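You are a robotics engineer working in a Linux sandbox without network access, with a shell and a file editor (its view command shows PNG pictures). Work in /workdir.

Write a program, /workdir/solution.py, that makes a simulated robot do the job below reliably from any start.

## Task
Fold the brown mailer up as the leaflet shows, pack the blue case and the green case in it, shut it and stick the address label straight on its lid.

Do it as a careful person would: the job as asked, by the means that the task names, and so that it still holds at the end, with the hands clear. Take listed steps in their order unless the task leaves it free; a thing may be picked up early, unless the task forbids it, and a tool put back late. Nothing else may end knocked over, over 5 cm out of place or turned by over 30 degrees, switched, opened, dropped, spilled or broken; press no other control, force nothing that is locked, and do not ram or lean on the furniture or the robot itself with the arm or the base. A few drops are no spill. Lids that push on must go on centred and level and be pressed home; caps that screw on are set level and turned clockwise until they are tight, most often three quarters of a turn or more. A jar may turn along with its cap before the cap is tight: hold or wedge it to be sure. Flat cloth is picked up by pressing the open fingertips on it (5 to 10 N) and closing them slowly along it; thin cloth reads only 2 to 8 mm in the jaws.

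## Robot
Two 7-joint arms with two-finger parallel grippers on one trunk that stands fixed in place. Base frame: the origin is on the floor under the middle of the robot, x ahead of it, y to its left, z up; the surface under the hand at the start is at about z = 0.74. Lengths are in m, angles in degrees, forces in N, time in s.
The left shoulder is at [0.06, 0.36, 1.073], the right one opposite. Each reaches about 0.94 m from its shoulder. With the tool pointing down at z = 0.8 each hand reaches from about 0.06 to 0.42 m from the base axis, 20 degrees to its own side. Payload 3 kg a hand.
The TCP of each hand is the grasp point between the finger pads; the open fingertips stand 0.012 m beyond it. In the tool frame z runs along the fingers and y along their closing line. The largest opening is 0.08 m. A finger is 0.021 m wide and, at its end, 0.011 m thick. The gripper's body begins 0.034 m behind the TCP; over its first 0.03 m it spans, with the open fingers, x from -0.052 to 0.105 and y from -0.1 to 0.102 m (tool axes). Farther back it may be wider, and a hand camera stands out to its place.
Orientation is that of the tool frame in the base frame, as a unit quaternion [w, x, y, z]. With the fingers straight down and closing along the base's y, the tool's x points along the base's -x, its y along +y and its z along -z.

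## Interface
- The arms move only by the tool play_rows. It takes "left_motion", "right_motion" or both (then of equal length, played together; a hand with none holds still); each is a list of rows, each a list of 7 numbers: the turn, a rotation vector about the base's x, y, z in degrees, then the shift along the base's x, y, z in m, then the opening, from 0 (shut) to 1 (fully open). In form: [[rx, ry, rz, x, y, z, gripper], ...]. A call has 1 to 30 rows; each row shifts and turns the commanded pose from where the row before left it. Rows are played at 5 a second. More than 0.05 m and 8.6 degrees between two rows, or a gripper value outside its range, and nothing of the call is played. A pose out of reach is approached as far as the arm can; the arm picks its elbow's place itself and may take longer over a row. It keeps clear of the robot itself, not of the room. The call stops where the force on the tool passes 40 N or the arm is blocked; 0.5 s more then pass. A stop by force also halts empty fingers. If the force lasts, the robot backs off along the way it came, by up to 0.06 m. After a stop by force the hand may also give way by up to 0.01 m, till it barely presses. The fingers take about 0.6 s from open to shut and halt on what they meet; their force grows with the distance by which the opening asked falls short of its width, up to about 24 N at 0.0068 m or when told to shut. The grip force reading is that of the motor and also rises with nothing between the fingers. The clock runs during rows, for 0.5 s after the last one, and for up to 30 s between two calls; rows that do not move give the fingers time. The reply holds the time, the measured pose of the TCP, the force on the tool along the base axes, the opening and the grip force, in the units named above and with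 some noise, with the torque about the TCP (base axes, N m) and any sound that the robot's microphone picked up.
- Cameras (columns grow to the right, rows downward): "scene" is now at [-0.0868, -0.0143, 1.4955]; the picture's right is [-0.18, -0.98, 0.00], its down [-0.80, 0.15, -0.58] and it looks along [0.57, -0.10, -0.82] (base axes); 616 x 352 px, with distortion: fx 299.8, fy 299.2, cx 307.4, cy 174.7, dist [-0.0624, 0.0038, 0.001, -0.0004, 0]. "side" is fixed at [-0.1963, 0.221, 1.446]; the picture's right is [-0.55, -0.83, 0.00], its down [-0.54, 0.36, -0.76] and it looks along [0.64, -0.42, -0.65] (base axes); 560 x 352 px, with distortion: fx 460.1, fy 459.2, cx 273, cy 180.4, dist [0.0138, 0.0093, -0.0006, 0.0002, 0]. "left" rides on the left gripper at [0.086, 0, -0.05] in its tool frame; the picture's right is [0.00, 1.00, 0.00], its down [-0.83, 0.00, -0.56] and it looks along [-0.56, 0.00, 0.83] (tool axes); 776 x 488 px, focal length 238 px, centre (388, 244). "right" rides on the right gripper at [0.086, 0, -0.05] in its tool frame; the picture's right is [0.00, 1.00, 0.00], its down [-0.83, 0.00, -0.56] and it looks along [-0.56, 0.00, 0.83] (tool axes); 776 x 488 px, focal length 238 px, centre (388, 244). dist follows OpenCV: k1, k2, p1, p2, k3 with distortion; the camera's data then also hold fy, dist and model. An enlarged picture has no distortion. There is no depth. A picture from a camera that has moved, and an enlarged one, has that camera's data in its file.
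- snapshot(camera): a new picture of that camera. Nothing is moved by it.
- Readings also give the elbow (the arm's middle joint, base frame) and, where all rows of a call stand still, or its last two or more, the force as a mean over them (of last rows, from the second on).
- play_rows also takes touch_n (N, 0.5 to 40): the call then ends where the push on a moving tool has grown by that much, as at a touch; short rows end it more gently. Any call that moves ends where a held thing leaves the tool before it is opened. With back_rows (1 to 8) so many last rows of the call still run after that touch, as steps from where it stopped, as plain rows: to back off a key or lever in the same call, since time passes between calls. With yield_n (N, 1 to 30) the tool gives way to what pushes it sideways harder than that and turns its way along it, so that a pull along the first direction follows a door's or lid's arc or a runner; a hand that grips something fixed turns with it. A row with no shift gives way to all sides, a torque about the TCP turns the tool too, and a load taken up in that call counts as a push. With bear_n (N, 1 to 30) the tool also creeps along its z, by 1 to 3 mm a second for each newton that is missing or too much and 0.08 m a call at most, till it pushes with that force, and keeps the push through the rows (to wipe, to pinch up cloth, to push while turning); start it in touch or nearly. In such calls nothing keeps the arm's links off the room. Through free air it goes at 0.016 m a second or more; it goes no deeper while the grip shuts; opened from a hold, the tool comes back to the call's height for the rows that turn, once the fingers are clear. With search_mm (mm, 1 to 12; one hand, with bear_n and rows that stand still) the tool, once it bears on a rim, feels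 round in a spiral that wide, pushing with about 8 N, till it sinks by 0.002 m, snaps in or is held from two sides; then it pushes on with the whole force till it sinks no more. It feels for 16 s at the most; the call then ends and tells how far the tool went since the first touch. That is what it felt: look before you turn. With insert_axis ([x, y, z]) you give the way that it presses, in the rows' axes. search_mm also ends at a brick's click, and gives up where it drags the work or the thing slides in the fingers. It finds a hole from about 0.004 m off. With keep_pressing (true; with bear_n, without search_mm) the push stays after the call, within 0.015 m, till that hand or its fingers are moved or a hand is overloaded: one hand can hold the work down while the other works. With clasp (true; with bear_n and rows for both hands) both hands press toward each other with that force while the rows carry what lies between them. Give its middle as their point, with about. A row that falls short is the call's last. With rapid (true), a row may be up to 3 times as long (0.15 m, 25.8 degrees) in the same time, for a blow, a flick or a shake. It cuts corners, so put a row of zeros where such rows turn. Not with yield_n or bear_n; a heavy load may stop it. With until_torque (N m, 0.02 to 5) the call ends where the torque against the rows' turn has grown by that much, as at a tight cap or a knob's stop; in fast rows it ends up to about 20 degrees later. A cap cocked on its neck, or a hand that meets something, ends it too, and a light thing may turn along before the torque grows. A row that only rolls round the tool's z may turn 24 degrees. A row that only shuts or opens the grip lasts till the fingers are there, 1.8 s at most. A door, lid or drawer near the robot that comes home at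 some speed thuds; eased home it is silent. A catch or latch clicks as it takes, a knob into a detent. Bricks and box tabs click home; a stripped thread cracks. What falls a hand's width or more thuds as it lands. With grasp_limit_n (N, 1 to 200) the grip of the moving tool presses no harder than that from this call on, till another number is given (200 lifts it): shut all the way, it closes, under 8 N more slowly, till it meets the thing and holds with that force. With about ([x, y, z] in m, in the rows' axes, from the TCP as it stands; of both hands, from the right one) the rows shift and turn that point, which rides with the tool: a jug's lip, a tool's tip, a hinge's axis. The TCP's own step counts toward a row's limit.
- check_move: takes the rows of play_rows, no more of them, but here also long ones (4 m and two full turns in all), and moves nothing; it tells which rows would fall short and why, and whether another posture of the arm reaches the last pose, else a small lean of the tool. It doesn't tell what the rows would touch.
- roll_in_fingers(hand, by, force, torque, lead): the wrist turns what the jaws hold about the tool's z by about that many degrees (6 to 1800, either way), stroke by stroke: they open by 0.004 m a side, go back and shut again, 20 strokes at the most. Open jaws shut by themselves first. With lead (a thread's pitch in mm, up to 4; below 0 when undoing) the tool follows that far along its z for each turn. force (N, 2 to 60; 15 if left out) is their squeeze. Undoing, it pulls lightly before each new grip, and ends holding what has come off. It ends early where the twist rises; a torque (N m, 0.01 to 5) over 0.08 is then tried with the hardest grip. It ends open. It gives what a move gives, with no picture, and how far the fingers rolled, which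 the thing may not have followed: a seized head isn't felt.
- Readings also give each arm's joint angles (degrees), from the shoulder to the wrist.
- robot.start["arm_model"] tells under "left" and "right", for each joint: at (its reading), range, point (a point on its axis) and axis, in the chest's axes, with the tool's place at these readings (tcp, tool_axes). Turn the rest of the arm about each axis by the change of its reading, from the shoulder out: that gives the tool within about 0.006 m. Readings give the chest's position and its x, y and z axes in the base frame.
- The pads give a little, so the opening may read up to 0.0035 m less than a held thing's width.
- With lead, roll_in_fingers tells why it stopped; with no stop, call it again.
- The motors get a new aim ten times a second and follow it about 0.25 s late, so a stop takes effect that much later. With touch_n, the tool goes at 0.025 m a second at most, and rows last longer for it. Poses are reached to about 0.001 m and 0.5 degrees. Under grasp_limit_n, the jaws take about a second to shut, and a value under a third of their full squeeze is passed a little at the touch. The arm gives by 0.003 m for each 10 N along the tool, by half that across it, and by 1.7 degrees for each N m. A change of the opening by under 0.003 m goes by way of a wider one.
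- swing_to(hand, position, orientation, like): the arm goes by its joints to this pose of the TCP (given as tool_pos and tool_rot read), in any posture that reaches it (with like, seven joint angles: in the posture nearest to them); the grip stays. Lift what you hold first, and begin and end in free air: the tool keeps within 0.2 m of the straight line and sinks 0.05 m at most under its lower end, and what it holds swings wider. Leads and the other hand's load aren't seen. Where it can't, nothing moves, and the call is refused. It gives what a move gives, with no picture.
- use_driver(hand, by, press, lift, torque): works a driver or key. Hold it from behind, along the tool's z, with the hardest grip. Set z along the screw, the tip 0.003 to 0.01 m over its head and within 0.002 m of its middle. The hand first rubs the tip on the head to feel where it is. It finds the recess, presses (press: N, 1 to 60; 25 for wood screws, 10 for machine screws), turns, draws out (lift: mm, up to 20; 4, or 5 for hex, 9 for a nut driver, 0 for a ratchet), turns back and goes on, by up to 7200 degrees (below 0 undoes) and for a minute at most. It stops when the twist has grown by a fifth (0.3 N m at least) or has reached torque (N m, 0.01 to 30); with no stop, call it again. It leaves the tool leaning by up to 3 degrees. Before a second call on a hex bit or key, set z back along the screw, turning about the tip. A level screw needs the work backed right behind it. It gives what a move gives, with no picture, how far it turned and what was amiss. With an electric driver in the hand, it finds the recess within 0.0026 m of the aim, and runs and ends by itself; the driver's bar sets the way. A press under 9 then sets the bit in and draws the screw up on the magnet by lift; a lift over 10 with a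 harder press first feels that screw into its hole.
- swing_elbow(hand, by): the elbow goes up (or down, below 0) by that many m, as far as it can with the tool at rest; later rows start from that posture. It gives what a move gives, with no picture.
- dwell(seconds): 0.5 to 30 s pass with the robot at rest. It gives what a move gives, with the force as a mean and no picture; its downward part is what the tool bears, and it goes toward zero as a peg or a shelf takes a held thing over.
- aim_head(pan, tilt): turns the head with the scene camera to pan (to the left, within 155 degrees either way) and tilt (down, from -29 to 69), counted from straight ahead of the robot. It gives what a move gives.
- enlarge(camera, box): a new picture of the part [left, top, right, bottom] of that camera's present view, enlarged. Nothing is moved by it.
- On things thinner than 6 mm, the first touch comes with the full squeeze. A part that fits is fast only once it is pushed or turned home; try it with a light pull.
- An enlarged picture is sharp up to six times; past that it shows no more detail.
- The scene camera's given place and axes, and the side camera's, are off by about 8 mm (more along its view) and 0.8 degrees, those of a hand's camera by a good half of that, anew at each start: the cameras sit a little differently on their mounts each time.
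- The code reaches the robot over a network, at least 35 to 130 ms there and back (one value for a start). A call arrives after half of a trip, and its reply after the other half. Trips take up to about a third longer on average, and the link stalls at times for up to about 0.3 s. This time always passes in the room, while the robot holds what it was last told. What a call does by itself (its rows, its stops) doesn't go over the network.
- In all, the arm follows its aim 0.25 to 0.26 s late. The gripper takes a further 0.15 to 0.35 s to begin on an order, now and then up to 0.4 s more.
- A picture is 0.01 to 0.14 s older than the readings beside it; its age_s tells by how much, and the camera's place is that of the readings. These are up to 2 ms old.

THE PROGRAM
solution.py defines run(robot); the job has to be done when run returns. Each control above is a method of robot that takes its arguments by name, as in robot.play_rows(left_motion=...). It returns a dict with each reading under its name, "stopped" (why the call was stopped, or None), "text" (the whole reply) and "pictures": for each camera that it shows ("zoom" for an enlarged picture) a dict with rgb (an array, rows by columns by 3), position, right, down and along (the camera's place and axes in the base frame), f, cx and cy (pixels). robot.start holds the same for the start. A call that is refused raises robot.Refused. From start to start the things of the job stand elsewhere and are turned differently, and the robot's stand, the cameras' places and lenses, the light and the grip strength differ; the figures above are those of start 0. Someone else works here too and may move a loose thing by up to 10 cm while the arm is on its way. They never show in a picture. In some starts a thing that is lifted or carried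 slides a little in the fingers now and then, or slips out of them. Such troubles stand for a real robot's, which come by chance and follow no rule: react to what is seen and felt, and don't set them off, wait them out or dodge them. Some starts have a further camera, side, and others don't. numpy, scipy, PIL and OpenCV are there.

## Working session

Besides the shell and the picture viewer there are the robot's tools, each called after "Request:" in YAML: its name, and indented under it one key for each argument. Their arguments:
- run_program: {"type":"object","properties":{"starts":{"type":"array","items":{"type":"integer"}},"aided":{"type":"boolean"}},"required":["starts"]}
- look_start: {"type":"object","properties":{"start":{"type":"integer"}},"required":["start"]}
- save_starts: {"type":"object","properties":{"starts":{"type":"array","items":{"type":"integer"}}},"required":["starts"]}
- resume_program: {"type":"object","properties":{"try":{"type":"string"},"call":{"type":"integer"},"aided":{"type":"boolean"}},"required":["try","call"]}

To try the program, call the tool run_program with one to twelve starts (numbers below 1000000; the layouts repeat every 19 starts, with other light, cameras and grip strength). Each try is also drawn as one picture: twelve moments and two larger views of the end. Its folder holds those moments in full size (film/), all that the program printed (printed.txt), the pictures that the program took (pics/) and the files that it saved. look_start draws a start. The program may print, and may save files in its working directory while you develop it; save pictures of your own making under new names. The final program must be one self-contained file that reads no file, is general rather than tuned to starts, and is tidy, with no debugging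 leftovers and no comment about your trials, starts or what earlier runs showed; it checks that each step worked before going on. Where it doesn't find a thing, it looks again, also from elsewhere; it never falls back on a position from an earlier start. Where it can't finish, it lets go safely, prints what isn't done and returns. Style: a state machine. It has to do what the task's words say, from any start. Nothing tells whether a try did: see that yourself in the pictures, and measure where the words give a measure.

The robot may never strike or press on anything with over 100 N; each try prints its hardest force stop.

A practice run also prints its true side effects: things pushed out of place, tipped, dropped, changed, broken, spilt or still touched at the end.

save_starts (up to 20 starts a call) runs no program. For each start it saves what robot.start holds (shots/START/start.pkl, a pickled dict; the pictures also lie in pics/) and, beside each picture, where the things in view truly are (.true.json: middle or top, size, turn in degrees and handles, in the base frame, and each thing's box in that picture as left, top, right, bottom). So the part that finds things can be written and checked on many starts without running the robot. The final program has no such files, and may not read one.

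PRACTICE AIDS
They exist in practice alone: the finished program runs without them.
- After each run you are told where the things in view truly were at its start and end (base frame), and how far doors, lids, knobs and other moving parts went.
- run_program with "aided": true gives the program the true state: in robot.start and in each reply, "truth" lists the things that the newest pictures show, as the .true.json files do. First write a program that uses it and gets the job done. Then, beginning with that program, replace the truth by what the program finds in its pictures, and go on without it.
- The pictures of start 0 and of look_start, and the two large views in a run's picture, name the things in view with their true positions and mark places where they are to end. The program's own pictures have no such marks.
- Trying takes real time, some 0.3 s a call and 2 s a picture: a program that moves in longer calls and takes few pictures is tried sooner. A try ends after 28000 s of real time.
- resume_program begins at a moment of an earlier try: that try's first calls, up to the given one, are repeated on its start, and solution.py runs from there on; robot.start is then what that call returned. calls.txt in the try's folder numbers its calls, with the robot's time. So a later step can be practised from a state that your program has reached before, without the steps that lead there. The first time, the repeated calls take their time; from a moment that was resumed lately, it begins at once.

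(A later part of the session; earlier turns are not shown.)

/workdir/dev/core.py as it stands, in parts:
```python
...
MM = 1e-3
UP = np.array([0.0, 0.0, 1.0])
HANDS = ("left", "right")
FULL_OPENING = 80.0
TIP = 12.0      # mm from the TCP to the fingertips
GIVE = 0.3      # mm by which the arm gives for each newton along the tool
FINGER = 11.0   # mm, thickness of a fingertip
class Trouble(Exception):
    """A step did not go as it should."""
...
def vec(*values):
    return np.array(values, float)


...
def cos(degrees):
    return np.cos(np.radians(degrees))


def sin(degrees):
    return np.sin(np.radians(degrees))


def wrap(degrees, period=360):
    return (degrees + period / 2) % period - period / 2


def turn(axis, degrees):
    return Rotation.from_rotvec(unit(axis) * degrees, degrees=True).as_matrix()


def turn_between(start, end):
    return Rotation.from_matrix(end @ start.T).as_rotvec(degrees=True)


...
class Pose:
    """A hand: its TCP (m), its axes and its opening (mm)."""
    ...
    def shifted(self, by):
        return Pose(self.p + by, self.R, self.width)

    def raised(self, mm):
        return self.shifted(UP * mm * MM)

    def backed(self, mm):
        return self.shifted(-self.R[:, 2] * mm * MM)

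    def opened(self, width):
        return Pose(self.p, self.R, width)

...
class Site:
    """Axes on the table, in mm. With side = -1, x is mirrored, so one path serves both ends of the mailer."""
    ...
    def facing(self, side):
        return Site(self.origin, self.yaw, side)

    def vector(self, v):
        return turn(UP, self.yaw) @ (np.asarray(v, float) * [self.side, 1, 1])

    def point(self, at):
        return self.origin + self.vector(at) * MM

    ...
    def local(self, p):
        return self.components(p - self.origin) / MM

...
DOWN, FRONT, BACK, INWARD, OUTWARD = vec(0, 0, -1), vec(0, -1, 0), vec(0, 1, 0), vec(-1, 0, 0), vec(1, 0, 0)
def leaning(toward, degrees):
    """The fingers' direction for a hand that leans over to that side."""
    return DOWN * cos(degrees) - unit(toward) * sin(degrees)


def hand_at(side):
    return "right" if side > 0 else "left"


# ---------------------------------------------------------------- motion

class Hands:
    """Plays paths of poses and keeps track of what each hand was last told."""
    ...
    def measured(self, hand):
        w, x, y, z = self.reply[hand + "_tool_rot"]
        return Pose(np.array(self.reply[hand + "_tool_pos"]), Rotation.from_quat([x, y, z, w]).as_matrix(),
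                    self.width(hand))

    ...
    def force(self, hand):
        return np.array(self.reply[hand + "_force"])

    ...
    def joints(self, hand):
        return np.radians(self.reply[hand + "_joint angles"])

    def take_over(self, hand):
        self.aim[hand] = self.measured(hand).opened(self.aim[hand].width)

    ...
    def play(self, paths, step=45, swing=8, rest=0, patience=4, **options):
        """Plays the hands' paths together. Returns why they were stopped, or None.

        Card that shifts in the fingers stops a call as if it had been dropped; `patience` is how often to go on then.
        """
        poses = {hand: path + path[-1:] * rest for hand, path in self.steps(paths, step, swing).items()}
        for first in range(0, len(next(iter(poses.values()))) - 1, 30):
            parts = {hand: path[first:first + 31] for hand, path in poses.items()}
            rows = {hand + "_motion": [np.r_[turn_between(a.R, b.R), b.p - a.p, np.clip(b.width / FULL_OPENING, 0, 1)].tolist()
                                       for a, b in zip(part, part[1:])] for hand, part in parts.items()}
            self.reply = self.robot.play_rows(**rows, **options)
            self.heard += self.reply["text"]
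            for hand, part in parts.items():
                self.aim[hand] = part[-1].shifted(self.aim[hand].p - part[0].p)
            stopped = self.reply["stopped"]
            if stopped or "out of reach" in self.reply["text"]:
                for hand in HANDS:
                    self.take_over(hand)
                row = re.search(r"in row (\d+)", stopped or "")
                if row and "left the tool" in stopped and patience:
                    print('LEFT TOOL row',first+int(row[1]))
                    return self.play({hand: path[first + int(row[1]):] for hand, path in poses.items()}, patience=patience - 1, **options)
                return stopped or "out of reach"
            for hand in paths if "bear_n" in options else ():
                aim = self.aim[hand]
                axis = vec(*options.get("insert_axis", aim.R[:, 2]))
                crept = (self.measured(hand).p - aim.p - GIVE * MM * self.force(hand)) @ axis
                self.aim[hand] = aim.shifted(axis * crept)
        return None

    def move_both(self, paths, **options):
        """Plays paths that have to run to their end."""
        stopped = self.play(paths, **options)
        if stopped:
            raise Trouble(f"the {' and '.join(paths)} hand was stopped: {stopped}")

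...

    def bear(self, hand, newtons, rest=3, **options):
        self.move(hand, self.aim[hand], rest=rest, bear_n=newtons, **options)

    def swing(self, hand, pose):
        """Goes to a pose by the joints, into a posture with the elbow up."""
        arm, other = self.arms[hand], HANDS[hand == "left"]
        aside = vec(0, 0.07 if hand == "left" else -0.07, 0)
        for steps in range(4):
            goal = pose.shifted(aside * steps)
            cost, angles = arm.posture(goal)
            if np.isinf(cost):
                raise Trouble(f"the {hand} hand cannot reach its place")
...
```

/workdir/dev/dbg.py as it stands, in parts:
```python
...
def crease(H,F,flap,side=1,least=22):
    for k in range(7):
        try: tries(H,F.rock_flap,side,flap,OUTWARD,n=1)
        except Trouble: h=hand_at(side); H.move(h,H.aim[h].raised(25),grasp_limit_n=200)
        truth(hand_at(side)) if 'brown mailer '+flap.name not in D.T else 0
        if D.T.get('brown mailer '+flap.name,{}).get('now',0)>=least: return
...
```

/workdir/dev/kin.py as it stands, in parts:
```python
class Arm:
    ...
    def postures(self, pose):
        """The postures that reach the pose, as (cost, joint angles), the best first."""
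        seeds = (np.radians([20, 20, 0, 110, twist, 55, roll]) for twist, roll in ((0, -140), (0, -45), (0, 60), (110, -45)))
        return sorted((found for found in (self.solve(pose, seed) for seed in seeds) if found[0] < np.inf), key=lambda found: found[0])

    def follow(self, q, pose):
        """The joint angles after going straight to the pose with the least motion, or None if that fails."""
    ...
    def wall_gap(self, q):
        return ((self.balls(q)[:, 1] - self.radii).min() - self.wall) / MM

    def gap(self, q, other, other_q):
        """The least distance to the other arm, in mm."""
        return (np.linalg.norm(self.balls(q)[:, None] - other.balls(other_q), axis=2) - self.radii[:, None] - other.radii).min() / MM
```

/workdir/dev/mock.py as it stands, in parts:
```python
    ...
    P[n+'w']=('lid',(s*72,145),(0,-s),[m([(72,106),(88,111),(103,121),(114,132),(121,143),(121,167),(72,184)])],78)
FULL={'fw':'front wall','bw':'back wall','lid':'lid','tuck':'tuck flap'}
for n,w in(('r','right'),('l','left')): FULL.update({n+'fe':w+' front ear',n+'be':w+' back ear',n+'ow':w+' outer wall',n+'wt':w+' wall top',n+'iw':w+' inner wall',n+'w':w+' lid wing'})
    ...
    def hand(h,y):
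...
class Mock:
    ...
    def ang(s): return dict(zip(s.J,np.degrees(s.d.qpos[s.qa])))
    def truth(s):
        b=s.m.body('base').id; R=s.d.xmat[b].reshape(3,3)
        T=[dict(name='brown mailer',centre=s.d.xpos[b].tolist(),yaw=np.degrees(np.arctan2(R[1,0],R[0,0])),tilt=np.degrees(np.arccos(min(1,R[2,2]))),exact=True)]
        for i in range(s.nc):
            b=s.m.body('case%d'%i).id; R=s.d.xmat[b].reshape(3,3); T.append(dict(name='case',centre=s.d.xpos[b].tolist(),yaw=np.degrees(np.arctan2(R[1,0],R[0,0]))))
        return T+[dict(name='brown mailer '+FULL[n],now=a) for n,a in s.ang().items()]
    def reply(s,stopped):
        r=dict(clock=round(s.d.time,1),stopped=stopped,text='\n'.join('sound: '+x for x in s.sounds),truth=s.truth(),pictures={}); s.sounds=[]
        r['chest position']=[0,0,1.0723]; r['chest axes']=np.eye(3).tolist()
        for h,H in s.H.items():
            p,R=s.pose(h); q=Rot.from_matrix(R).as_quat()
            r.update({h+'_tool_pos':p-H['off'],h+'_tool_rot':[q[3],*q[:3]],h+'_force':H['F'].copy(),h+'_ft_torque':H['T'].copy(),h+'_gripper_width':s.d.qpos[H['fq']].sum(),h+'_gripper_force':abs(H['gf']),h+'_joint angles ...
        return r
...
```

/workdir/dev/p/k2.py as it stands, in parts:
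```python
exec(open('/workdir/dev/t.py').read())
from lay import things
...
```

```bash
cd /workdir/dev; python - <<'E'
s=open('core.py').read()
i=s.index('    def swing(self, hand, pose):')
s=s[:i]+'''    def swing(self, hand, pose, then):
        """Goes to a pose by the joints, into a posture from which the hand can go straight on to `then`."""
        arm, other = self.arms[hand], HANDS[hand == "left"]
        outward = vec(0, 1 if hand == "left" else -1, 0)

        def clear(start, end):
            return all(arm.wall_gap(q) > 5 and arm.gap(q, self.arms[other], self.joints(other)) > 35 for q in np.linspace(start, end, 12))

        for _, posture in arm.postures(then):
            for aside in (0, 0.07, -0.07, 0.14, -0.14):
                goal = pose.shifted(outward * aside)
                level = Pose(goal.p, self.aim[hand].R, self.aim[hand].width)
                angles = arm.follow(posture, goal)
                if angles is None or not clear(angles, angles):
                    continue
                if not clear(self.joints(hand), angles):
                    passing = arm.follow(self.joints(hand), level)
                    if passing is None or not clear(self.joints(hand), passing) or not clear(passing, angles):
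                        continue
                    self.move(hand, level)
                if self.swing_to(hand, goal, angles):
                    return self.move(hand, pose) if aside else None
        raise Trouble(f"the {hand} hand finds no way to its place")

    def swing_to(self, hand, pose, angles):
        x, y, z, w = Rotation.from_matrix(pose.R).as_quat()
        try:
            self.reply = self.robot.swing_to(hand=hand, position=pose.p.tolist(), orientation=[w, x, y, z], like=np.degrees(angles).tolist())
        except self.robot.Refused:
            return False
        self.aim[hand] = pose.opened(self.aim[hand].width)
        if self.reply["stopped"]:
            self.take_over(hand)
            raise Trouble(f"the {hand} hand was stopped: {self.reply['stopped']}")
        return True
'''
s=s.replace("                    print('LEFT TOOL row',first+int(row[1]))\n","")
s=s.replace('''def hand_at(side):
    return "right" if side > 0 else "left"


''','')
s=s.replace('''    def bear(self, hand, newtons, rest=3, **options):
        self.move(hand, self.aim[hand], rest=rest, bear_n=newtons, **options)

''','')
open('core.py','w').write(s)
E
cat > shape.py <<'E'


# ---------------------------------------------------------------- the mailer (mm; x along the base, y toward the lid)

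CARD = 3.0
HINGE_Z = CARD / 2
WALL_Y = 45.6        # front and back creases
WALL = 58.0          # height of the walls
RIM_Z = WALL + CARD
EAR_X = 80.0
SIDE_X = 83.2        # creases of the outer side walls
FLAP_X = 204.5       # ends of the side flaps
LID = 87.6
WING_X = 72.0
TUCK_Y = WALL_Y + WALL + LID
TUCK = 50.8
MIDDLE = (0, 30, 0)  # the flat blank needs least room when it turns about this point

LABEL_X = 19.0       # the label's place on the lid
LABEL_THIRD = 22.0   # the label bends at its thirds
FEEDER_Z = 75.0


@dataclass
class Flap:
    """A flap of the flat blank: a point of its crease, where it points and its length."""
    name: str
    crease: np.ndarray
    outward: np.ndarray
    length: float

    def at(self, out, up):
        return self.crease + self.outward * out + UP * up


FRONT_WALL = Flap("front wall", vec(60, -WALL_Y, 0), FRONT, WALL)
TUCK_FLAP = Flap("tuck flap", vec(8, TUCK_Y, 0), BACK, TUCK)
SIDE_FLAP = Flap("side flap", vec(FLAP_X - 60, 0, 0), OUTWARD, 63)
E
cat > fold.py <<'E'


# ---------------------------------------------------------------- the moves of one hand

CRUISE = 240.0  # height of the fingertips on the way
BITE = 22.0     # how far the fingers reach past a flap's edge
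ROOF = 126.0    # bend of the tuck while the lid comes down
TIPPED = 28.0   # bend of the lid when the fingers take it


class Worker:
    """The moves are written for the right hand at the mailer's right end, and mirrored for the left hand."""

    def __init__(self, hands, eyes, hand):
        self.hands, self.eyes, self.hand = hands, eyes, hand
        self.side = 1 if hand == "right" else -1
        self.holding = None

    @property
    def site(self):
        return self.eyes.site.facing(self.side)

    @property
    def aim(self):
        return self.hands.aim[self.hand]

    @property
    def width(self):
        return self.hands.width(self.hand)

    def grip(self, *place):
        return self.site.grip(*place)

    def move(self, *path, **options):
        self.hands.move(self.hand, *path, **options)

    def bear(self, newtons, rest=3, toward=DOWN, **options):
        self.move(self.aim, rest=rest, bear_n=newtons, insert_axis=toward.tolist(), **options)

    def look(self):
        self.eyes.check_mailer()

    def overhead(self, pose):
        return pose.raised(max(0.0, CRUISE + TIP - self.site.local(pose.p)[2]))

    def fly_over(self, pose):
        top = self.overhead(self.aim)
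        self.move(top, top.opened(pose.width))
        self.hands.swing(self.hand, self.overhead(pose), pose)

    def travel(self, pose):
        self.fly_over(pose)
        self.move(pose)

    def land(self, pose):
        """Comes down to just over a pose and feels for the surface."""
        self.move(pose.raised(3), step=4, rest=2)
        self.bear(4, rest=5)

    # ---- holding

    HOLDS = {"base": ((70, 50, CARD + 4.4), leaning(OUTWARD, 30), OUTWARD, 76),
             "flap": ((138, 0, CARD + 4.4), leaning(OUTWARD, 30), OUTWARD, 64),
             "wall": ((68, -6, RIM_Z + 7), leaning(OUTWARD, 70) * cos(9) + BACK * sin(9), leaning(OUTWARD, 160), 46),
             "wall's front": ((68, -23, RIM_Z + 7), leaning(OUTWARD, 70) * cos(9) + BACK * sin(9), leaning(OUTWARD, 160), 20),
             "corner": ((69, -34, RIM_Z + 8), leaning(OUTWARD, 74), UP, 0)}

    def hold(self, part):
        """Pins the mailer down with the fingertips, unless they already do."""
        if self.holding == part and self.hands.force(self.hand)[2] > 12:
            return
        place, again = self.HOLDS[part], self.holding == part
        self.let_go()
        if not again:
            self.fly_over(self.grip(*place))
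            self.look()
            self.move(self.overhead(self.grip(*place).backed(40)))
        self.move(self.grip(*place).raised(16).backed(40))
        self.look()
        self.move(self.grip(*place).raised(16))
        self.holding = part
        self.land(self.grip(*place))
        self.bear(12, rest=2)
        self.bear(24, rest=4, keep_pressing=True)

    def let_go(self):
        if self.holding:
            self.holding = None
            self.move(self.aim.raised(20), self.aim.raised(20).backed(40))

    # ---- front and back walls

    def raise_flap(self, flap, camera, width, newtons):
        """Stands a flat flap up by its edge with one pad, so that it stays half raised."""
        length, lean = flap.length, np.degrees(5.0 / (width + FINGER))

        def beside():
            return self.grip(flap.at(length + 7, 1), leaning(flap.outward, lean), camera, width, flap.outward, width / 2)

        self.travel(beside().raised(40))
        self.look()
        self.move(beside().raised(17))
        self.land(beside())
        inward = self.site.vector(-flap.outward)
        self.move(self.aim.raised(GIVE * self.hands.force(self.hand)[2] + 0.5), rest=1)
        for _ in range(4):
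            before = self.hands.measured(self.hand).p
            self.bear(3.5, rest=6, toward=inward)
            if (self.hands.measured(self.hand).p - before) @ inward < 1.2 * MM:
                break
        self.bear(4)
        self.bear(newtons, rest=4, toward=inward)
        start = self.aim

        def arc(angle, beyond=0.0):
            radius = length + beyond
            return start.raised(radius * sin(angle)).shifted(inward * (length - radius * cos(angle)) * MM)

        self.move(*[arc(angle) for angle in (0.5, 1.2, 2.2, 3.5, 5, 7, 9, 11, 13, 16, 19, 22, 25, 28)], bear_n=newtons, insert_axis=inward.tolist())
        crept = (self.aim.p - arc(28).p) @ inward / MM
        if crept > 12:
            raise Trouble(f"the {flap.name} slipped off the finger")
        start = start.shifted(inward * crept * MM)
        self.move(*[arc(*stage) for stage in ((36, -0.5), (44, -1.5), (52, -2.5), (62, -3.5), (72, -4), (84, -4))], step=6)
        self.move(arc(70, 2), arc(55, 10), arc(55, 10).raised(15), step=20)

    def pinch_tuck(self):
        """Stands the half-raised tuck up with one pad and pinches it."""
        def pad(out, up, width=60):
            return self.grip(TUCK_FLAP.at(out, up + 1.5), leaning(OUTWARD, 10), OUTWARD, width, BACK, width / 2)

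        self.move(pad(TUCK + 6, 70))
        self.look()
        self.move(pad(TUCK + 6, 20))
        self.move(pad(TUCK + 6, 4), pad(TUCK - 2, 4), step=5)
        self.move(*[pad(TUCK * cos(a) - 1, TUCK * sin(a) - low) for a, low in ((26, 14), (34, 14), (42, 14), (50, 15), (60, 18))], step=5)
        self.move(*[pad(out, TUCK - BITE, width) for out, width in ((17, 52), (13, 44), (9, 36), (6, 28), (4, 20), (3, 12), (1, 2))], step=6)
        self.pinch("tuck flap")

    def pinch(self, name):
        self.move(self.aim.opened(0), rest=1)
        if not 0.5 < self.width < 5:
            raise Trouble(f"the {name} is not between the fingers")

    def draw_back_wall(self):
        """Draws lid and back wall over the base by the tuck, so that the wall stays standing."""
        def drawn(angle, radius=WALL + LID + 1):
            lean, reach = np.interp(angle, [70, 155], [0, 10]), TUCK - BITE - HINGE_Z
            return self.grip((TUCK_FLAP.crease[0], WALL_Y + radius * cos(angle) - reach * sin(lean), HINGE_Z + radius * sin(angle) + reach * cos(lean)),
                             turn(OUTWARD, lean) @ leaning(OUTWARD, 10), OUTWARD, 0)

        self.pinch_tuck()
        self.move(*[drawn(a) for a in range(10, 151, 10)], step=20, rest=1)
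        self.move(*[drawn(a, WALL + LID) for a in (135, 120, 100, 84)], step=30)
        self.move(self.aim.opened(40), rest=1)
        self.move(self.aim.raised(45))

    def outside(self, end, out, up, x=32):
        """The fingers' sides that far outside the crease of the back wall (`end` is 1) or of the front wall (-1)."""
        lean = np.interp(out, [-12, 2], [8, 22]) if end > 0 else 8
        return self.grip((x, end * (WALL_Y + 9 + out), up), leaning(BACK * end, lean), BACK * end, 10)

    def on_wall(self, end, angle, radius=42, x=32):
        return self.outside(end, radius * cos(angle) + HINGE_Z * sin(angle), HINGE_Z + radius * sin(angle) - HINGE_Z * cos(angle), x)

    def crease_wall(self, end):
        """Pushes the front or back wall far over the base, so that it springs back nearly upright."""
        away = self.outside(end, *((90, 45) if end > 0 else (62, 50)))
        self.travel(away)
        self.look()
        way = ((40, 38),) if end > 0 else ((62, 22), (58, 10), (50, 13), (44, 21), (36, 28), (26, 35))
        self.move(*[self.outside(end, *at) for at in way + ((14, 40),)], step=10)
        self.move(*[self.on_wall(end, *at) for at in ((90, 42), (105, 42), (120, 42), (135, 41), (143, 40), (149, 39))], step=8, rest=2)
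        self.bear(15)
        self.bear(26, rest=5)
        self.move(*[self.on_wall(end, a, 43) for a in (135, 120, 100, 80)], self.outside(end, 30, 45), away, step=20)

    def square_wall(self, end):
        """Pushes the front or back wall upright, so that its ear catches under the rolled side wall."""
        away = self.outside(end, 80 if end > 0 else 40, 46, 0)
        self.travel(away)
        self.look()
        self.move(self.on_wall(end, 64, 46, 0))
        self.move(self.on_wall(end, 78, 46, 0), self.on_wall(end, 87, 46, 0), step=4)
        self.bear(6, rest=8, toward=self.site.vector(FRONT * end))
        self.move(self.on_wall(end, 70, 46, 0), away, step=20)

    # ---- ears and side walls

    def fold_ear(self, end):
        """Sweeps an ear round with one finger, then squeezes it against its wall. `end` is 1 at the back, -1 at the front."""
        along, wall = leaning(OUTWARD, 67), WALL_Y + 6

        def finger(x, y):
            return self.grip((EAR_X + x, end * (wall + y), 36), along, UP, 46, FRONT * end, (46 + FINGER) / 2)

        def jaws(x, y, width):
            return self.grip((EAR_X + x, end * (wall + y), 36), along, UP, width)

        self.approach(finger(33, 32).backed(45))
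        self.look()
        self.move(finger(33, 32))
        self.move(*[finger(*at) for at in ((33, 12), (32, 2), (29, -6), (23, -13), (15, -18), (6, -19), (-4, -18), (-15, -15))], step=7)
        self.move(*[jaws(-15, y, width) for y, width in ((6, 32), (1, 22), (-2, 14), (-3, 9))], rest=4)
        self.move(*[jaws(*at) for at in ((-15, -6, 26), (-13, -10, 42), (-6, -12, 52), (10, -12, 52))], step=6)
        self.move(self.aim.backed(65))

    def approach(self, pose):
        """Goes straight to a pose if the hand is already turned for it, else by way of the cruising height."""
        if np.linalg.norm(turn_between(self.aim.R, pose.R)) < 8 and np.linalg.norm(self.aim.p - pose.p) < 0.2:
            self.move(pose)
        else:
            self.travel(pose)

    def roll_side(self):
        """Rolls a half-raised side flap over the ears with one finger and presses its tab home. Tells whether it clicked."""
        def finger(x, z, width, lean):
            return self.grip((x, -6, z), leaning(OUTWARD, lean), FRONT, width, INWARD, width / 2 + FINGER)

        def behind(outer, bend, width, lean):
            """The inner finger behind the inner wall, 16 mm from its edge."""
            inner = outer + bend
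            edge = vec(SIDE_X, HINGE_Z) + HINGE_Z * vec(sin(inner), -cos(inner))
            edge += sum(length * vec(cos(a), sin(a)) for length, a in ((WALL, outer), (6.7, outer + bend / 2), (59.5, inner)))
            return finger(*edge - 16 * vec(cos(inner), sin(inner)), width, lean)

        self.move(finger(208, 80, 0, 8))
        self.look()
        self.move(finger(208, 25, 0, 8), step=25)
        self.move(*[finger(x, z, 0, lean) for x, z, lean in ((208, 13, 8), (199, 13, 11), (193, 19, 14), (186, 27, 16), (177, 34, 17), (166, 40, 17))], step=8)
        self.move(*[behind(*stage) for stage in ((6, 66, 0, 22), (18, 66, 0, 22), (30, 66, 0, 22), (40, 68, 20, 25), (52, 72, 50, 25), (65, 78, 74, 26))], step=12)
        self.move(*[behind(*stage) for stage in ((75, 82, 76, 27), (82, 86, 74, 28), (85, 89, 64, 28), (87, 92, 55, 27), (88, 95, 50, 25))], step=7)
        self.move(*[finger(*stage) for stage in ((33, 50, 46, 19), (33, 40, 44, 12), (32, 30, 44, 5), (32, 23, 44, 0))], step=5)
        return self.latch_side()

    def latch_side(self):
        """Squeezes the two side walls together while the palm presses on them."""
        def jaws(x, z, width):
            return self.grip((x, -6, z), DOWN, FRONT, width)

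        before = len(self.hands.heard)
        self.move(*[jaws(x, 23, width) for x, width in ((68, 38), (72, 31), (75, 24), (78, 17), (79, 13), (80, 0))], rest=1)
        for newtons in (14, 20, 24, 24):
            self.move(jaws(80, 20, 14), rest=1)
            self.bear(6, rest=4)
            self.bear(newtons, rest=4)
            self.move(self.aim.opened(9.5), rest=2, patience=1)
            self.move(self.aim.opened(14), rest=1)
            self.bear(23, rest=6)
            if "click" in self.hands.heard[before:]:
                break
        self.move(jaws(80, 23, 15), jaws(76, 23, 36), rest=1)
        self.move(jaws(66, 30, 60), jaws(62, 55, 70), jaws(62, 80, 70), step=10)
        return "click" in self.hands.heard[before:]

    # ---- cases

    def take_case(self, find):
        """Grips a case near its outer end and lifts it. `find` looks for it and gives its site."""
        def jaws(case, z, width=FULL_OPENING):
            return Site(case.origin, wrap(case.yaw + 90, 180) - 90, self.side).grip((30, 0, z), DOWN, OUTWARD, width)

        self.fly_over(jaws(find(), 0))
        self.move(jaws(find(), 70))
        case = find()
        self.move(jaws(case, 30))
        self.move(jaws(case, 6), step=10)
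        self.move(jaws(case, 6, 0), rest=2)
        self.move(self.aim.raised(40), step=10, patience=0)
        self.check_case()

    def check_case(self):
        if not 46 < self.width < 56:
            raise Trouble("the case is not between the fingers")

    def carry(self, *path, step=25):
        self.move(*path, step=step, patience=0)
        self.check_case()

    def park_case(self, place):
        def jaws(z, width=0):
            return place.facing(self.side).grip((30, 0, z), DOWN, OUTWARD, width)

        self.carry(jaws(46), jaws(18))
        self.move(jaws(7), step=4, patience=0)
        self.move(jaws(7, FULL_OPENING), rest=1)
        self.move(jaws(80, FULL_OPENING))

    def pack_case(self, dip, y):
        """Dips the held case into the box, free end first; the hand's body nudges the lid back."""
        def jaws(y, z, width=0, dip=dip):
            return self.grip((28, y, z), turn(OUTWARD, 10) @ leaning(OUTWARD, dip), OUTWARD, width)

        self.carry(self.aim.raised(90), jaws(-60, 130, dip=0).shifted(self.site.vector(OUTWARD) * 0.12), jaws(-60, 130, dip=0))
        self.look()
        self.carry(jaws(-55, 84, dip=0))
        self.carry(jaws(y, 80, dip=0), jaws(y, 70), step=8)
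        self.move(jaws(y, 54), step=4, patience=0)
        self.move(jaws(y, 54, 57), rest=2)
        self.move(jaws(y, 76, 57), jaws(-55, 84, 57), jaws(-55, 130, 57), step=15)

    # ---- lid

    def fold_wing(self):
        """Sweeps a wing of the lid round with one finger, then squeezes it flat on the lid."""
        along = leaning(OUTWARD, 67)

        def finger(x, y):
            return self.grip((WING_X + x, y, 104), along, UP, 56, FRONT, (56 + FINGER) / 2)

        def jaws(x, y, width):
            return self.grip((WING_X + x, y, 104), along, UP, width)

        def start():
            back, lid = self.eyes.slopes()
            return finger(35, WALL_Y + WALL * cos(back) + 50 * cos(lid) + 24)

        self.approach(start().backed(45))
        self.look()
        self.move(start())
        self.move(*[finger(*at) for at in ((35, 50), (35, 30), (34, 12), (30, 0))], step=9)
        self.move(*[finger(*at) for at in ((20, -4), (8, -2), (-8, 4), (-19, 14), (-26, 22))], step=7)
        self.move(*[jaws(-26, y, width) for y, width in ((50, 42), (47, 28), (45, 14), (45, 0))], rest=3)
        self.move(*[jaws(*at) for at in ((-26, 42, 26), (-22, 38, 48), (-10, 32, 70), (10, 32, 76))], step=6)
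        self.move(self.aim.backed(65))

    def crease_tuck(self):
        """Pinches the tuck of the open lid and bends it forward about its crease."""
        def jaws(slope, lean, width=0):
            reach = TUCK - BITE
            return self.grip((36, WALL_Y + (WALL + LID) * cos(slope) - reach * sin(lean), HINGE_Z + (WALL + LID) * sin(slope) + reach * cos(lean)),
                             leaning(FRONT, lean), OUTWARD, width)

        def slope():
            back, lid = self.eyes.slopes()
            return (WALL * back + LID * lid) / (WALL + LID)

        self.travel(jaws(slope(), 0, 80).raised(50))
        self.look()
        self.move(jaws(slope(), 0, 80).raised(50), jaws(slope(), 0, 80), step=20)
        self.pinch("tuck flap")
        taut = dict(bear_n=3, insert_axis=self.site.vector((0, cos(62), sin(62))).tolist())
        self.move(*[jaws(*stage) for stage in zip(np.linspace(slope(), 56, 10), np.linspace(0, 66, 10))], swing=4, **taut)
        self.move(jaws(64, 48), jaws(74, 40), jaws(78, 38))
        self.move(jaws(78, 38, 36), rest=1)
        self.move(self.aim.backed(45))

    def roof(self, back, lid, tuck, lean=None, rear=False):
        """The pose with one fingertip on the lid and one on the tuck; `back` and `lid` are the slopes of back wall and lid.

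        With `lean`, only one of them touches.
        """
        def along(angle):
            return vec(0, cos(angle), sin(angle))

        ridge = vec(36, WALL_Y, HINGE_Z) + WALL * along(back) + LID * along(lid)
        behind = ridge - 28 * along(lid) + HINGE_Z * along(lid - 90)
        before = ridge + 33 * along(lid + tuck) + HINGE_Z * along(lid + tuck - 90)
        if lean is not None:
            return self.grip(behind if rear else before, leaning(FRONT, lean), OUTWARD, 52, BACK if rear else FRONT, 26)
        return self.grip((behind + before) / 2, np.cross(behind - before, OUTWARD), OUTWARD, np.linalg.norm(behind - before))

    def tip_lid(self):
        """Pushes the lid forward by its tuck and bends the tuck in, till both lie between the fingertips."""
        self.move(self.aim.raised(45).opened(52))
        self.look()
        (back, lid), tuck = self.eyes.slopes(), self.eyes.angles["tuck flap"]
        start, tipped = self.roof(back, lid - 8, tuck, -25), back + TIPPED
        self.move(start.raised(45), start.raised(8))
        self.move(*[self.roof(back, *stage) for stage in ((lid - 2, tuck, -25), (tipped - 8, tuck + 8, -25), (tipped - 2, tuck + 18, -22))], step=7)
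        self.move(*[self.roof(back, tipped, *stage) for stage in ((76, -16), (87, -8), (97, 0), (107, 4))], step=5, swing=4)
        self.move(self.roof(back, tipped, 110), self.roof(back, tipped + 3, ROOF), rest=2)
        return back

    def tuck_in(self, back):
        """Takes the lid down till the tuck is behind the front wall, then presses it home."""
        self.move(*[self.roof(back, lid, ROOF) for lid in np.linspace(back + TIPPED + 3, 144, 8)], step=5, swing=3)
        self.move(*[self.roof(back, lid, ROOF) for lid in (150, 155)], step=4, swing=3)
        self.move(*[self.roof(back, lid, 90, lean, True) for lid, lean in ((158, 30), (162, 18), (168, 3), (173, -6), (178, -12))], step=4, swing=3)
        self.bear(8, rest=8)
        self.move(self.aim.raised(15), step=4)
        self.move(self.aim.raised(60))

    # ---- label

    @staticmethod
    def pad_at(site, y, z, beyond, pitch, skew, width):
        """The pose in which the point `beyond` mm past the near fingertip lies at (0, y, z); `skew` swings the hand to the left."""
        across, down = vec(0, sin(pitch), cos(pitch)), vec(0, cos(pitch), -sin(pitch))
        return site.grip(vec(0, y, z) - beyond * down, turn(across, -skew) @ down, INWARD, width, -across, width / 2)

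    def take_label(self, find):
        """Bends the label's free end up with one pad, pinches it and peels it off. Returns the hand's skew."""
        arm = self.hands.arms[self.hand]

        def lifted(label, skew, angle=0, width=60):
            return self.pad_at(label, -LABEL_THIRD * (0.5 + cos(angle)), FEEDER_Z + LABEL_THIRD * sin(angle), -15, 60, skew, width)

        def beside(label, skew):
            return lifted(label, skew).shifted(lifted(label, skew, 0, 44).p - lifted(label, skew).p)

        def cost(skew):
            return min((effort + max(0, 30 - arm.wall_gap(q)) / 10 + skew / 50 for effort, q in arm.postures(beside(label, skew))), default=np.inf)

        label = find()
        skew = min((0, 10, 20, 30), key=cost)
        top = self.overhead(self.aim)
        self.move(top, top.opened(60))
        self.hands.swing(self.hand, beside(label, skew).backed(30).raised(45), beside(label, skew))
        self.move(beside(find(), skew).backed(30).raised(10))
        label = find()
        self.move(beside(label, skew).backed(25), beside(label, skew), step=8, rest=1)
        for angle, width in ((0, 44), (20, 30), (40, 16), (60, 0)):
            self.move(lifted(label, skew, angle, width), rest=1, patience=0)
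        self.move(*[self.aim.shifted(label.vector(by) * MM) for by in ((0, 4, 22), (0, 10, 60))], step=5, patience=0)
        return skew

    def lay_label(self, skew):
        """Lays the label's far end on the lid, pins it with one finger and draws the other off the glue."""
        def bend_at(height, pitch=60, width=0):
            return self.pad_at(Site(self.site.point((LABEL_X, 0, 0)), self.site.yaw), -LABEL_THIRD / 2, RIM_Z + height, 7, pitch, skew, width)

        self.move(self.aim.shifted(vec(0, 0.04, 0.03)), patience=0)
        self.hands.swing(self.hand, bend_at(110), bend_at(14, 90))
        self.look()
        self.move(bend_at(110), bend_at(60), step=15, patience=0)
        self.look()
        self.move(bend_at(48), bend_at(25), bend_at(16, 72), bend_at(14, 90), bend_at(14, 110), step=5, swing=5, patience=0)
        self.move(bend_at(14, 110, 22), rest=2)
        self.bear(3, rest=8)
        self.bear(9, rest=4)
        away = -self.site.vector((0, sin(110), cos(110))) * MM
        for width in (30, 38, 48, 60):
            self.move(self.aim.shifted(away * (width - self.aim.width) / 2).opened(width), rest=2, bear_n=9, insert_axis=DOWN.tolist())
        self.move(self.aim.raised(40), step=5)

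    def press_label(self, label):
        """Presses the label down all over with the shut fingertips."""
        for y in (0, -LABEL_THIRD, LABEL_THIRD):
            for x in (-12, 12):
                pose = label.grip((x, y, RIM_Z), DOWN, INWARD, 0)
                self.move(pose.raised(14), step=20, rest=1)
                self.land(pose)
                self.bear(10)
                self.move(pose.raised(14))
        self.move(self.aim.raised(60))


def drag(hands, site, places, shift, by):
    """Presses shut fingertips on the blank at these places from its middle, and shifts and turns them about it."""
    poses = {worker.hand: Site(site.point(MIDDLE) + place, 0).grip((0, 0, CARD), DOWN, vec(0, -worker.side, 0), 0) for worker, place in places.items()}
    hands.move_both({hand: [pose.raised(40), pose.raised(16)] for hand, pose in poses.items()})
    hands.move_both({hand: [pose.raised(3)] for hand, pose in poses.items()}, step=4, rest=2)
    hands.move_both({hand: [hands.aim[hand]] for hand in poses}, rest=5, bear_n=4)
    hands.play({worker.hand: [worker.aim.shifted(shift * part + turn(UP, by * part) @ place - place) for part in np.linspace(0, 1, 9)]
                for worker, place in places.items()}, step=3, bear_n=8)
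    hands.move_both({hand: [hands.aim[hand].raised(40)] for hand in poses})
E
cat > t.py <<'E'
"""harness: exec library + mock"""
import sys,io,contextlib,re; sys.path.insert(0,'/workdir/dev')
from mock import Mock,FULL
for f in('core.py','kin.py','shape.py','fold.py'): exec(compile(open('/workdir/dev/'+f).read(),f,'exec'))
np.set_printoptions(precision=1,suppress=True,linewidth=200)
class MockEyes:
    def __init__(s,r,err): s.r=r; s.err=err; s.check_mailer()
    def check_mailer(s):
        t=s.r.truth()[0]; S=Site(vec(*t['centre'][:2],.74),t['yaw']); s.site=Site(S.point((*s.err[:2],0)),S.yaw+s.err[2]); s.angles={FULL[k]:v for k,v in s.r.ang().items()}
    def slopes(s): return s.angles['back wall'],s.angles['back wall']+s.angles['lid']
    def case(s,i): t=s.r.truth()[1+i]; return Site(vec(*t['centre'][:2],.74),t['yaw'])
def simple_swing(self,hand,pose,then): self.swing_to(hand,pose,np.zeros(7)); REC.append((hand,'swing',pose,then))
Hands.swing=simple_swing; REC=[]
_play=Hands.play; VERB=[0]
def play(self,paths,*a,**k):
    f=sys._getframe(1)
    while f.f_code.co_name in('move','move_both','bear','play','carry'): f=f.f_back
    for h,p in paths.items(): REC.extend((h,f.f_code.co_name,x,None) for x in p)
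    out=_play(self,paths,*a,**k)
    if VERB[0] and f.f_code.co_name not in('travel','fly_over','hold','land','let_go'): self.robot.log('%s:%d w%.1f'%(f.f_code.co_name[:9],f.f_lineno,self.width(next(iter(paths)))))
    return out
Hands.play=play
def setup(err=(0,0,0),**kw):
    r=Mock(c=(.5,0),yaw=-90,edge=.2,**kw); H=Hands(r); E=MockEyes(r,err); G.r=r; G.E=E; return r,Worker(H,E,'left'),Worker(H,E,'right')
class G: pass
def par(f,jobs):
    import multiprocessing as mp
    global _w
    def _w(j):
        o=io.StringIO()
        with contextlib.redirect_stdout(o):
            try: f(*j)
            except Trouble as e: print('TROUBLE',e); G.r.log('x')
        return '%s\n%s'%(j,o.getvalue())
    with mp.Pool(2) as p:
        for s in p.imap(_w,jobs): print(s,end='',flush=True)
def boxed(err=(0,0,0),packed=False,cases=(),now={},**sets):
    S=dict(fw=76,bw=76,lid=12,tuck=-8,rfe=88,lfe=88,rbe=88,lbe=88,row=47,low=47,rwt=47,lwt=47,riw=58,liw=58); S.update(sets)
    r,L,R=setup(err,sets=S,now={**dict(fw=89,bw=89,row=89.5,low=89.5,rwt=90,lwt=90,riw=90.5,liw=90.5),**now},cases=[(.504,0,.7512,-90),(.504,0,.7674,-90)] if packed else cases)
    log=r.log
    def short(t):
        o=io.StringIO()
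        with contextlib.redirect_stdout(o): log(t)
        print(re.sub(r' ([lr]([fb]e|ow|wt|iw))=\S+|latch','',o.getvalue()),end='')
    r.log=short; return r,L,R
E
cat > t1.py <<'E'
exec(open('/workdir/dev/t.py').read())
import pickle
def f(err):
    r,L,R=setup(err,cases=[(.7,.3,.7482,-70),(.6,.35,.7482,-100)]); E=G.E
    def do(name,g,*a): n=len(REC); out=g(*a); E.check_mailer(); r.log(name); OPS.append((name,E.site,REC[n:])); return out
    OPS=[]
    do('hold base',L.hold,'base'); do('raise front',R.raise_flap,FRONT_WALL,OUTWARD,60,7)
    do('hold flap',L.hold,'flap'); do('raise tuck',R.raise_flap,TUCK_FLAP,OUTWARD,60,7); do('draw',R.draw_back_wall)
    do('crease b',R.crease_wall,1); do('crease f',R.crease_wall,-1); do('ear f',R.fold_ear,-1); do('ear b',R.fold_ear,1)
    L.let_go(); do('hold flap',R.hold,'flap'); do('ear f',L.fold_ear,-1); do('ear b',L.fold_ear,1)
    do('raise',L.raise_flap,SIDE_FLAP,FRONT,44,4); do('roll',L.roll_side); do('square b',L.square_wall,1); do('square f',L.square_wall,-1)
    R.let_go(); do('hold wall',L.hold,'wall'); do('raise',R.raise_flap,SIDE_FLAP,FRONT,44,4); do('roll',R.roll_side)
    L.let_go(); do('hold wall',R.hold,'wall')
    for i,(dip,y) in enumerate(((22,0),(12,3))):
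        L.take_case(lambda:E.case(i)); do('pack',L.pack_case,dip,y); print([(E.site.local(vec(*t['centre'])),round(wrap(t['yaw']-E.site.yaw,180))) for t in r.truth()[1:3]])
    do('wing',L.fold_wing); R.let_go(); do('hold front',L.hold,"wall's front"); do('wing',R.fold_wing)
    do('hold corner',L.hold,'corner'); do('crease tuck',R.crease_tuck); b=do('tip',R.tip_lid); do('let go',L.let_go); do('tuck in',R.tuck_in,b)
    pickle.dump([(n,(S.origin,S.yaw),[(h,w,(p.p,p.R,p.width),t and (t.p,t.R,t.width)) for h,w,p,t in rec]) for n,S,rec in OPS],open('/tmp/ops.pkl','wb'))
par(f,eval(sys.argv[1]))
E
time python t1.py "[((0,0,0),)]"
```

```text
((0, 0, 0),)
hold base  t=11  | at 0.0 0.0 z0.1 yaw-0.0 tilt0  | Lfin-bw:16 Lpad-base:9
raise front t=33 fw=36(82) | at 2.9 -0.8 z0.1 yaw1.4 tilt0  | Lpad-base:10 Lfin-bw:16 Rfin-table:3 Rpad-fw:9 Rfin-fw:15 Lbod-lfe:1
hold flap  t=45 fw=36 | at 2.9 -0.8 z0.1 yaw1.3 tilt0  | Lpad-base:8 Lfin-bw:14 Lfin-lwt:12
raise tuck t=67 fw=36 tuck=38(84) | at 0.1 -0.3 z0.0 yaw0.6 tilt0  | Lfin-lwt:12 Rfin-table:3 Rpad-tuck:9 Rfin-tuck:15
draw       t=88 fw=36 bw=71(135) lid=6(24) tuck=-7(92) | at -1.7 -0.9 z0.0 yaw-0.1 tilt0  | Lfin-lwt:13 Rpad-tuck:11
crease b   t=102 fw=36 bw=83(148) lid=6(18) tuck=-7 | at -2.9 -1.1 z0.0 yaw-0.6 tilt0  | Lfin-lwt:12 Rblo-lid:1 Rfin-bw:6
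crease f   t=116 fw=84(148) bw=82 lid=6 tuck=-7 | at 1.0 -1.1 z0.1 yaw0.8 tilt0  | Lfin-lwt:21 Rfin-fw:12
ear f      t=130 fw=80(87) bw=78 lid=6 tuck=-7 rfe=90(158) | at -0.1 -0.8 z0.0 yaw0.4 tilt0  | Lfin-lwt:12 Rfin-rfe:5 Rpad-rfe:7 Rpad-fw:6 Rbod-rbe:1
ear b      t=141 fw=80 bw=79 lid=5 tuck=-7 rfe=90 rbe=89(158) | at 0.7 -0.5 z0.1 yaw0.7 tilt0  | Lfin-lwt:12 Rfin-rbe:4 Rpad-rbe:8 Rpad-bw:10
hold flap  t=153 fw=80 bw=79 lid=5 tuck=-7 rfe=90 rbe=89 | at 0.7 -0.5 z0.1 yaw0.7 tilt0  | Lfin-lwt:10 Rfin-rwt:12
ear f      t=167 fw=80 bw=78 lid=5 tuck=-7 rfe=90 rbe=89 lfe=90(158) | at -0.0 -0.9 z0.0 yaw1.0 tilt0  | Rfin-rwt:12 Lfin-lfe:4 Lpad-lfe:5 Lpad-fw:6 Lbod-lbe:1
ear b      t=178 fw=80 bw=79 lid=5 tuck=-7 rfe=90 rbe=89 lfe=90 lbe=88(158) | at 0.8 -1.2 z0.0 yaw0.7 tilt0  | Rfin-rwt:12 Lfin-lbe:4 Lpad-lbe:8 Lpad-bw:10
raise      t=201 fw=80 bw=79 lid=5 tuck=-7 rfe=90 rbe=89 lfe=90 lbe=88 lwt=-0(15) liw=33(76) | at 0.8 -1.5 z0.0 yaw0.7 tilt0  | Rfin-rwt:12 Lfin-table:3 Lpad-liw:4 Lfin-liw:6
roll       t=226 fw=81 bw=80 lid=5 tuck=-7 rfe=90 rbe=89 lfe=90 lbe=90 low=90 lwt=67 liw=111 | at 0.9 -1.5 z0.0 yaw0.7 tilt0 latch | Rfin-rwt:12 Lfin-liw:3 Lpad-liw:12 Lpad-low:14 Lbod-lwt:12
square b   t=236 fw=81 bw=80 lid=8(29) tuck=-7 rfe=90 rbe=89 lfe=90 lbe=90 low=90 lwt=67 liw=111 | at -8.0 -0.2 z0.0 yaw3.8 tilt0 latch | Rfin-rwt:14 Lblo-lid:2 Lfin-bw:5 Rfin-riw:5
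square f   t=245 fw=82 bw=81 lid=8 tuck=-7 rfe=90 rbe=89 riw=2 lfe=90 lbe=90 low=90 lwt=67 liw=111 | at -1.2 1.0 z0.1 yaw1.4 tilt0 latch | Rfin-rwt:11 Rfin-riw:5 Lfin-fw:5
hold wall  t=257 fw=82 bw=81 lid=8 tuck=-7 rfe=90 rbe=89 lfe=90 lbe=90 low=89 lwt=70 liw=108 | at -1.1 -2.9 z0.0 yaw0.3 tilt0 latch | Rfin-rwt:10 Lbod-lw:1 Lfin-lwt:16
raise      t=280 fw=82 bw=81 lid=8 tuck=-7 rfe=90 rbe=89 rwt=0(16) riw=34(75) lfe=90 lbe=90 low=89 lwt=70 liw=108 | at -2.8 -2.2 z0.1 yaw-0.9 tilt0 latch | Lfin-lwt:16 Rfin-table:3 Rpad-riw:6 Rfin-riw:11 Rblo-rw:1
roll       t=306 fw=83 bw=82 lid=8 tuck=-7 rfe=90 rbe=90 row=89 rwt=78 riw=102(115) lfe=90 lbe=90 low=90 lwt=70 liw=108 | at -4.1 -1.9 z0.1 yaw-1.8 tilt0 latchlatch | Lfin-lwt:15 Rfin-riw:5 Rpad-riw:21 Rpad-row:24 Rbod-rwt:12
hold wall  t=318 fw=83 bw=83 lid=8 tuck=-7 rfe=90 rbe=90 row=89 rwt=84 riw=95(102) lfe=90 lbe=90 low=90 lwt=67 liw=111 | at -4.1 1.9 z0.1 yaw-0.7 tilt0 latchlatch | Lfin-lwt:12 Rbod-rw:1 Rfin-rwt:16
pack       t=340 fw=84 bw=84 lid=-11(8) tuck=-7 rfe=90 rbe=90 row=89 rwt=88 riw=92 lfe=90 lbe=90 low=90 lwt=68 liw=110 | at -4.6 1.8 z0.1 yaw-0.4 tilt0 latchlatch | Rbod-rw:1 Rfin-rwt:16 Lpad-case0:6 Lbod-tuck:2 Lbod-lid:5
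[(array([ 3.7, -1.1, 11.1]), -6), (array([-348.8,  102.5,    8. ]), -10)]
pack       t=362 fw=85 bw=85 lid=-11 tuck=-7 rfe=90 rbe=90 row=89 rwt=91 riw=89 lfe=90 lbe=90 low=90 lwt=68 liw=110 | at -4.9 1.7 z0.1 yaw-0.2 tilt0 latchlatch | Rfin-rwt:14 Lpad-case1:6 Lbod-lid:2 Lbod-tuck:1
[(array([ 3.7, -1.3, 11.2]), -6), (array([ 2.5,  1.5, 27.2]), -3)]
wing       t=377 fw=86 bw=86 lid=-9(9) tuck=-7 rfe=90 rbe=90 row=89 rwt=91 riw=89 lfe=90 lbe=90 low=90 lwt=68 liw=111 lw=103(179) | at -9.0 0.7 z0.1 yaw2.7 tilt0 latchlatch | Rfin-rwt:16 Lfin-lw:3 Rbod-rw:3 Rpad-rwt:1 Lpad-lw:11 Lfin-lid:5 Lpad-lid:13
hold front t=389 fw=86 bw=86 lid=-9 tuck=-7 rfe=90 rbe=90 row=89 rwt=85 riw=94 lfe=90 lbe=90 low=90 lwt=70 liw=108 lw=103 | at -9.1 0.7 z0.0 yaw2.8 tilt0 latchlatch | Rfin-rwt:13 Lfin-lwt:14
wing       t=405 fw=86 bw=89 lid=-9(8) tuck=-7 rfe=90 rbe=90 row=89 rwt=86 riw=94 rw=104(180) lfe=90 lbe=90 low=89 lwt=71 liw=108 lw=103 | at -9.9 0.5 z0.2 yaw2.3 tilt0 latchlatch | Lfin-lwt:14 Rfin-rw:3 Rpad-rw:7 Rfin-lid:5 Rpad-lid:11
hold corner t=416 fw=85 bw=88 lid=-9 tuck=-7 rfe=90 rbe=90 row=89 rwt=86 riw=94 rw=104 lfe=90 lbe=90 low=90 lwt=71 liw=108 lw=103 | at -10.0 0.8 z0.0 yaw2.4 tilt0 latchlatch | Lfin-lwt:13
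crease tuck t=430 fw=85 bw=84 lid=-13(-4) tuck=53(102) rfe=90 rbe=90 row=89 rwt=82 riw=97 rw=104 lfe=90 lbe=90 low=89 lwt=70 liw=108 lw=103 | at -7.4 0.9 z0.2 yaw3.2 tilt0 latchlatch | Lfin-lwt:13 Rpad-tuck:24
tip        t=440 fw=85 bw=84 lid=34 tuck=117 rfe=90 rbe=90 row=89 rwt=83 riw=97 rw=104 lfe=90 lbe=90 low=89 lwt=71 liw=108 lw=103 | at -4.8 3.0 z0.0 yaw5.2 tilt0 latchlatch | Lfin-lwt:14 Rfin-tuck:4 Rpad-tuck:8 Rpad-lid:8
let go     t=441 fw=85 bw=84 lid=36 tuck=112 rfe=90 rbe=90 row=89 rwt=83 riw=97 rw=104 lfe=90 lbe=90 low=90 lwt=68 liw=110 lw=103 | at -0.5 2.9 z0.1 yaw5.1 tilt0 latchlatch | Rpad-tuck:6 Lfin-lwt:12 Rpad-lid:5
tuck in    t=455 fw=83 bw=86 lid=93 tuck=84(112) rfe=90 rbe=90 row=89 rwt=81 riw=98 rw=104 lfe=90 lbe=90 low=90 lwt=68 liw=110 lw=103 | at -7.1 3.6 z-0.0 yaw4.2 tilt0 latchlatch | Rpad-lid:15 Rpad-tuck:5 Rfin-tuck:1 Rfin-fw:7 Rfin-lid:33
real	6m2.792s
user	5m56.160s
sys	0m0.426s
```

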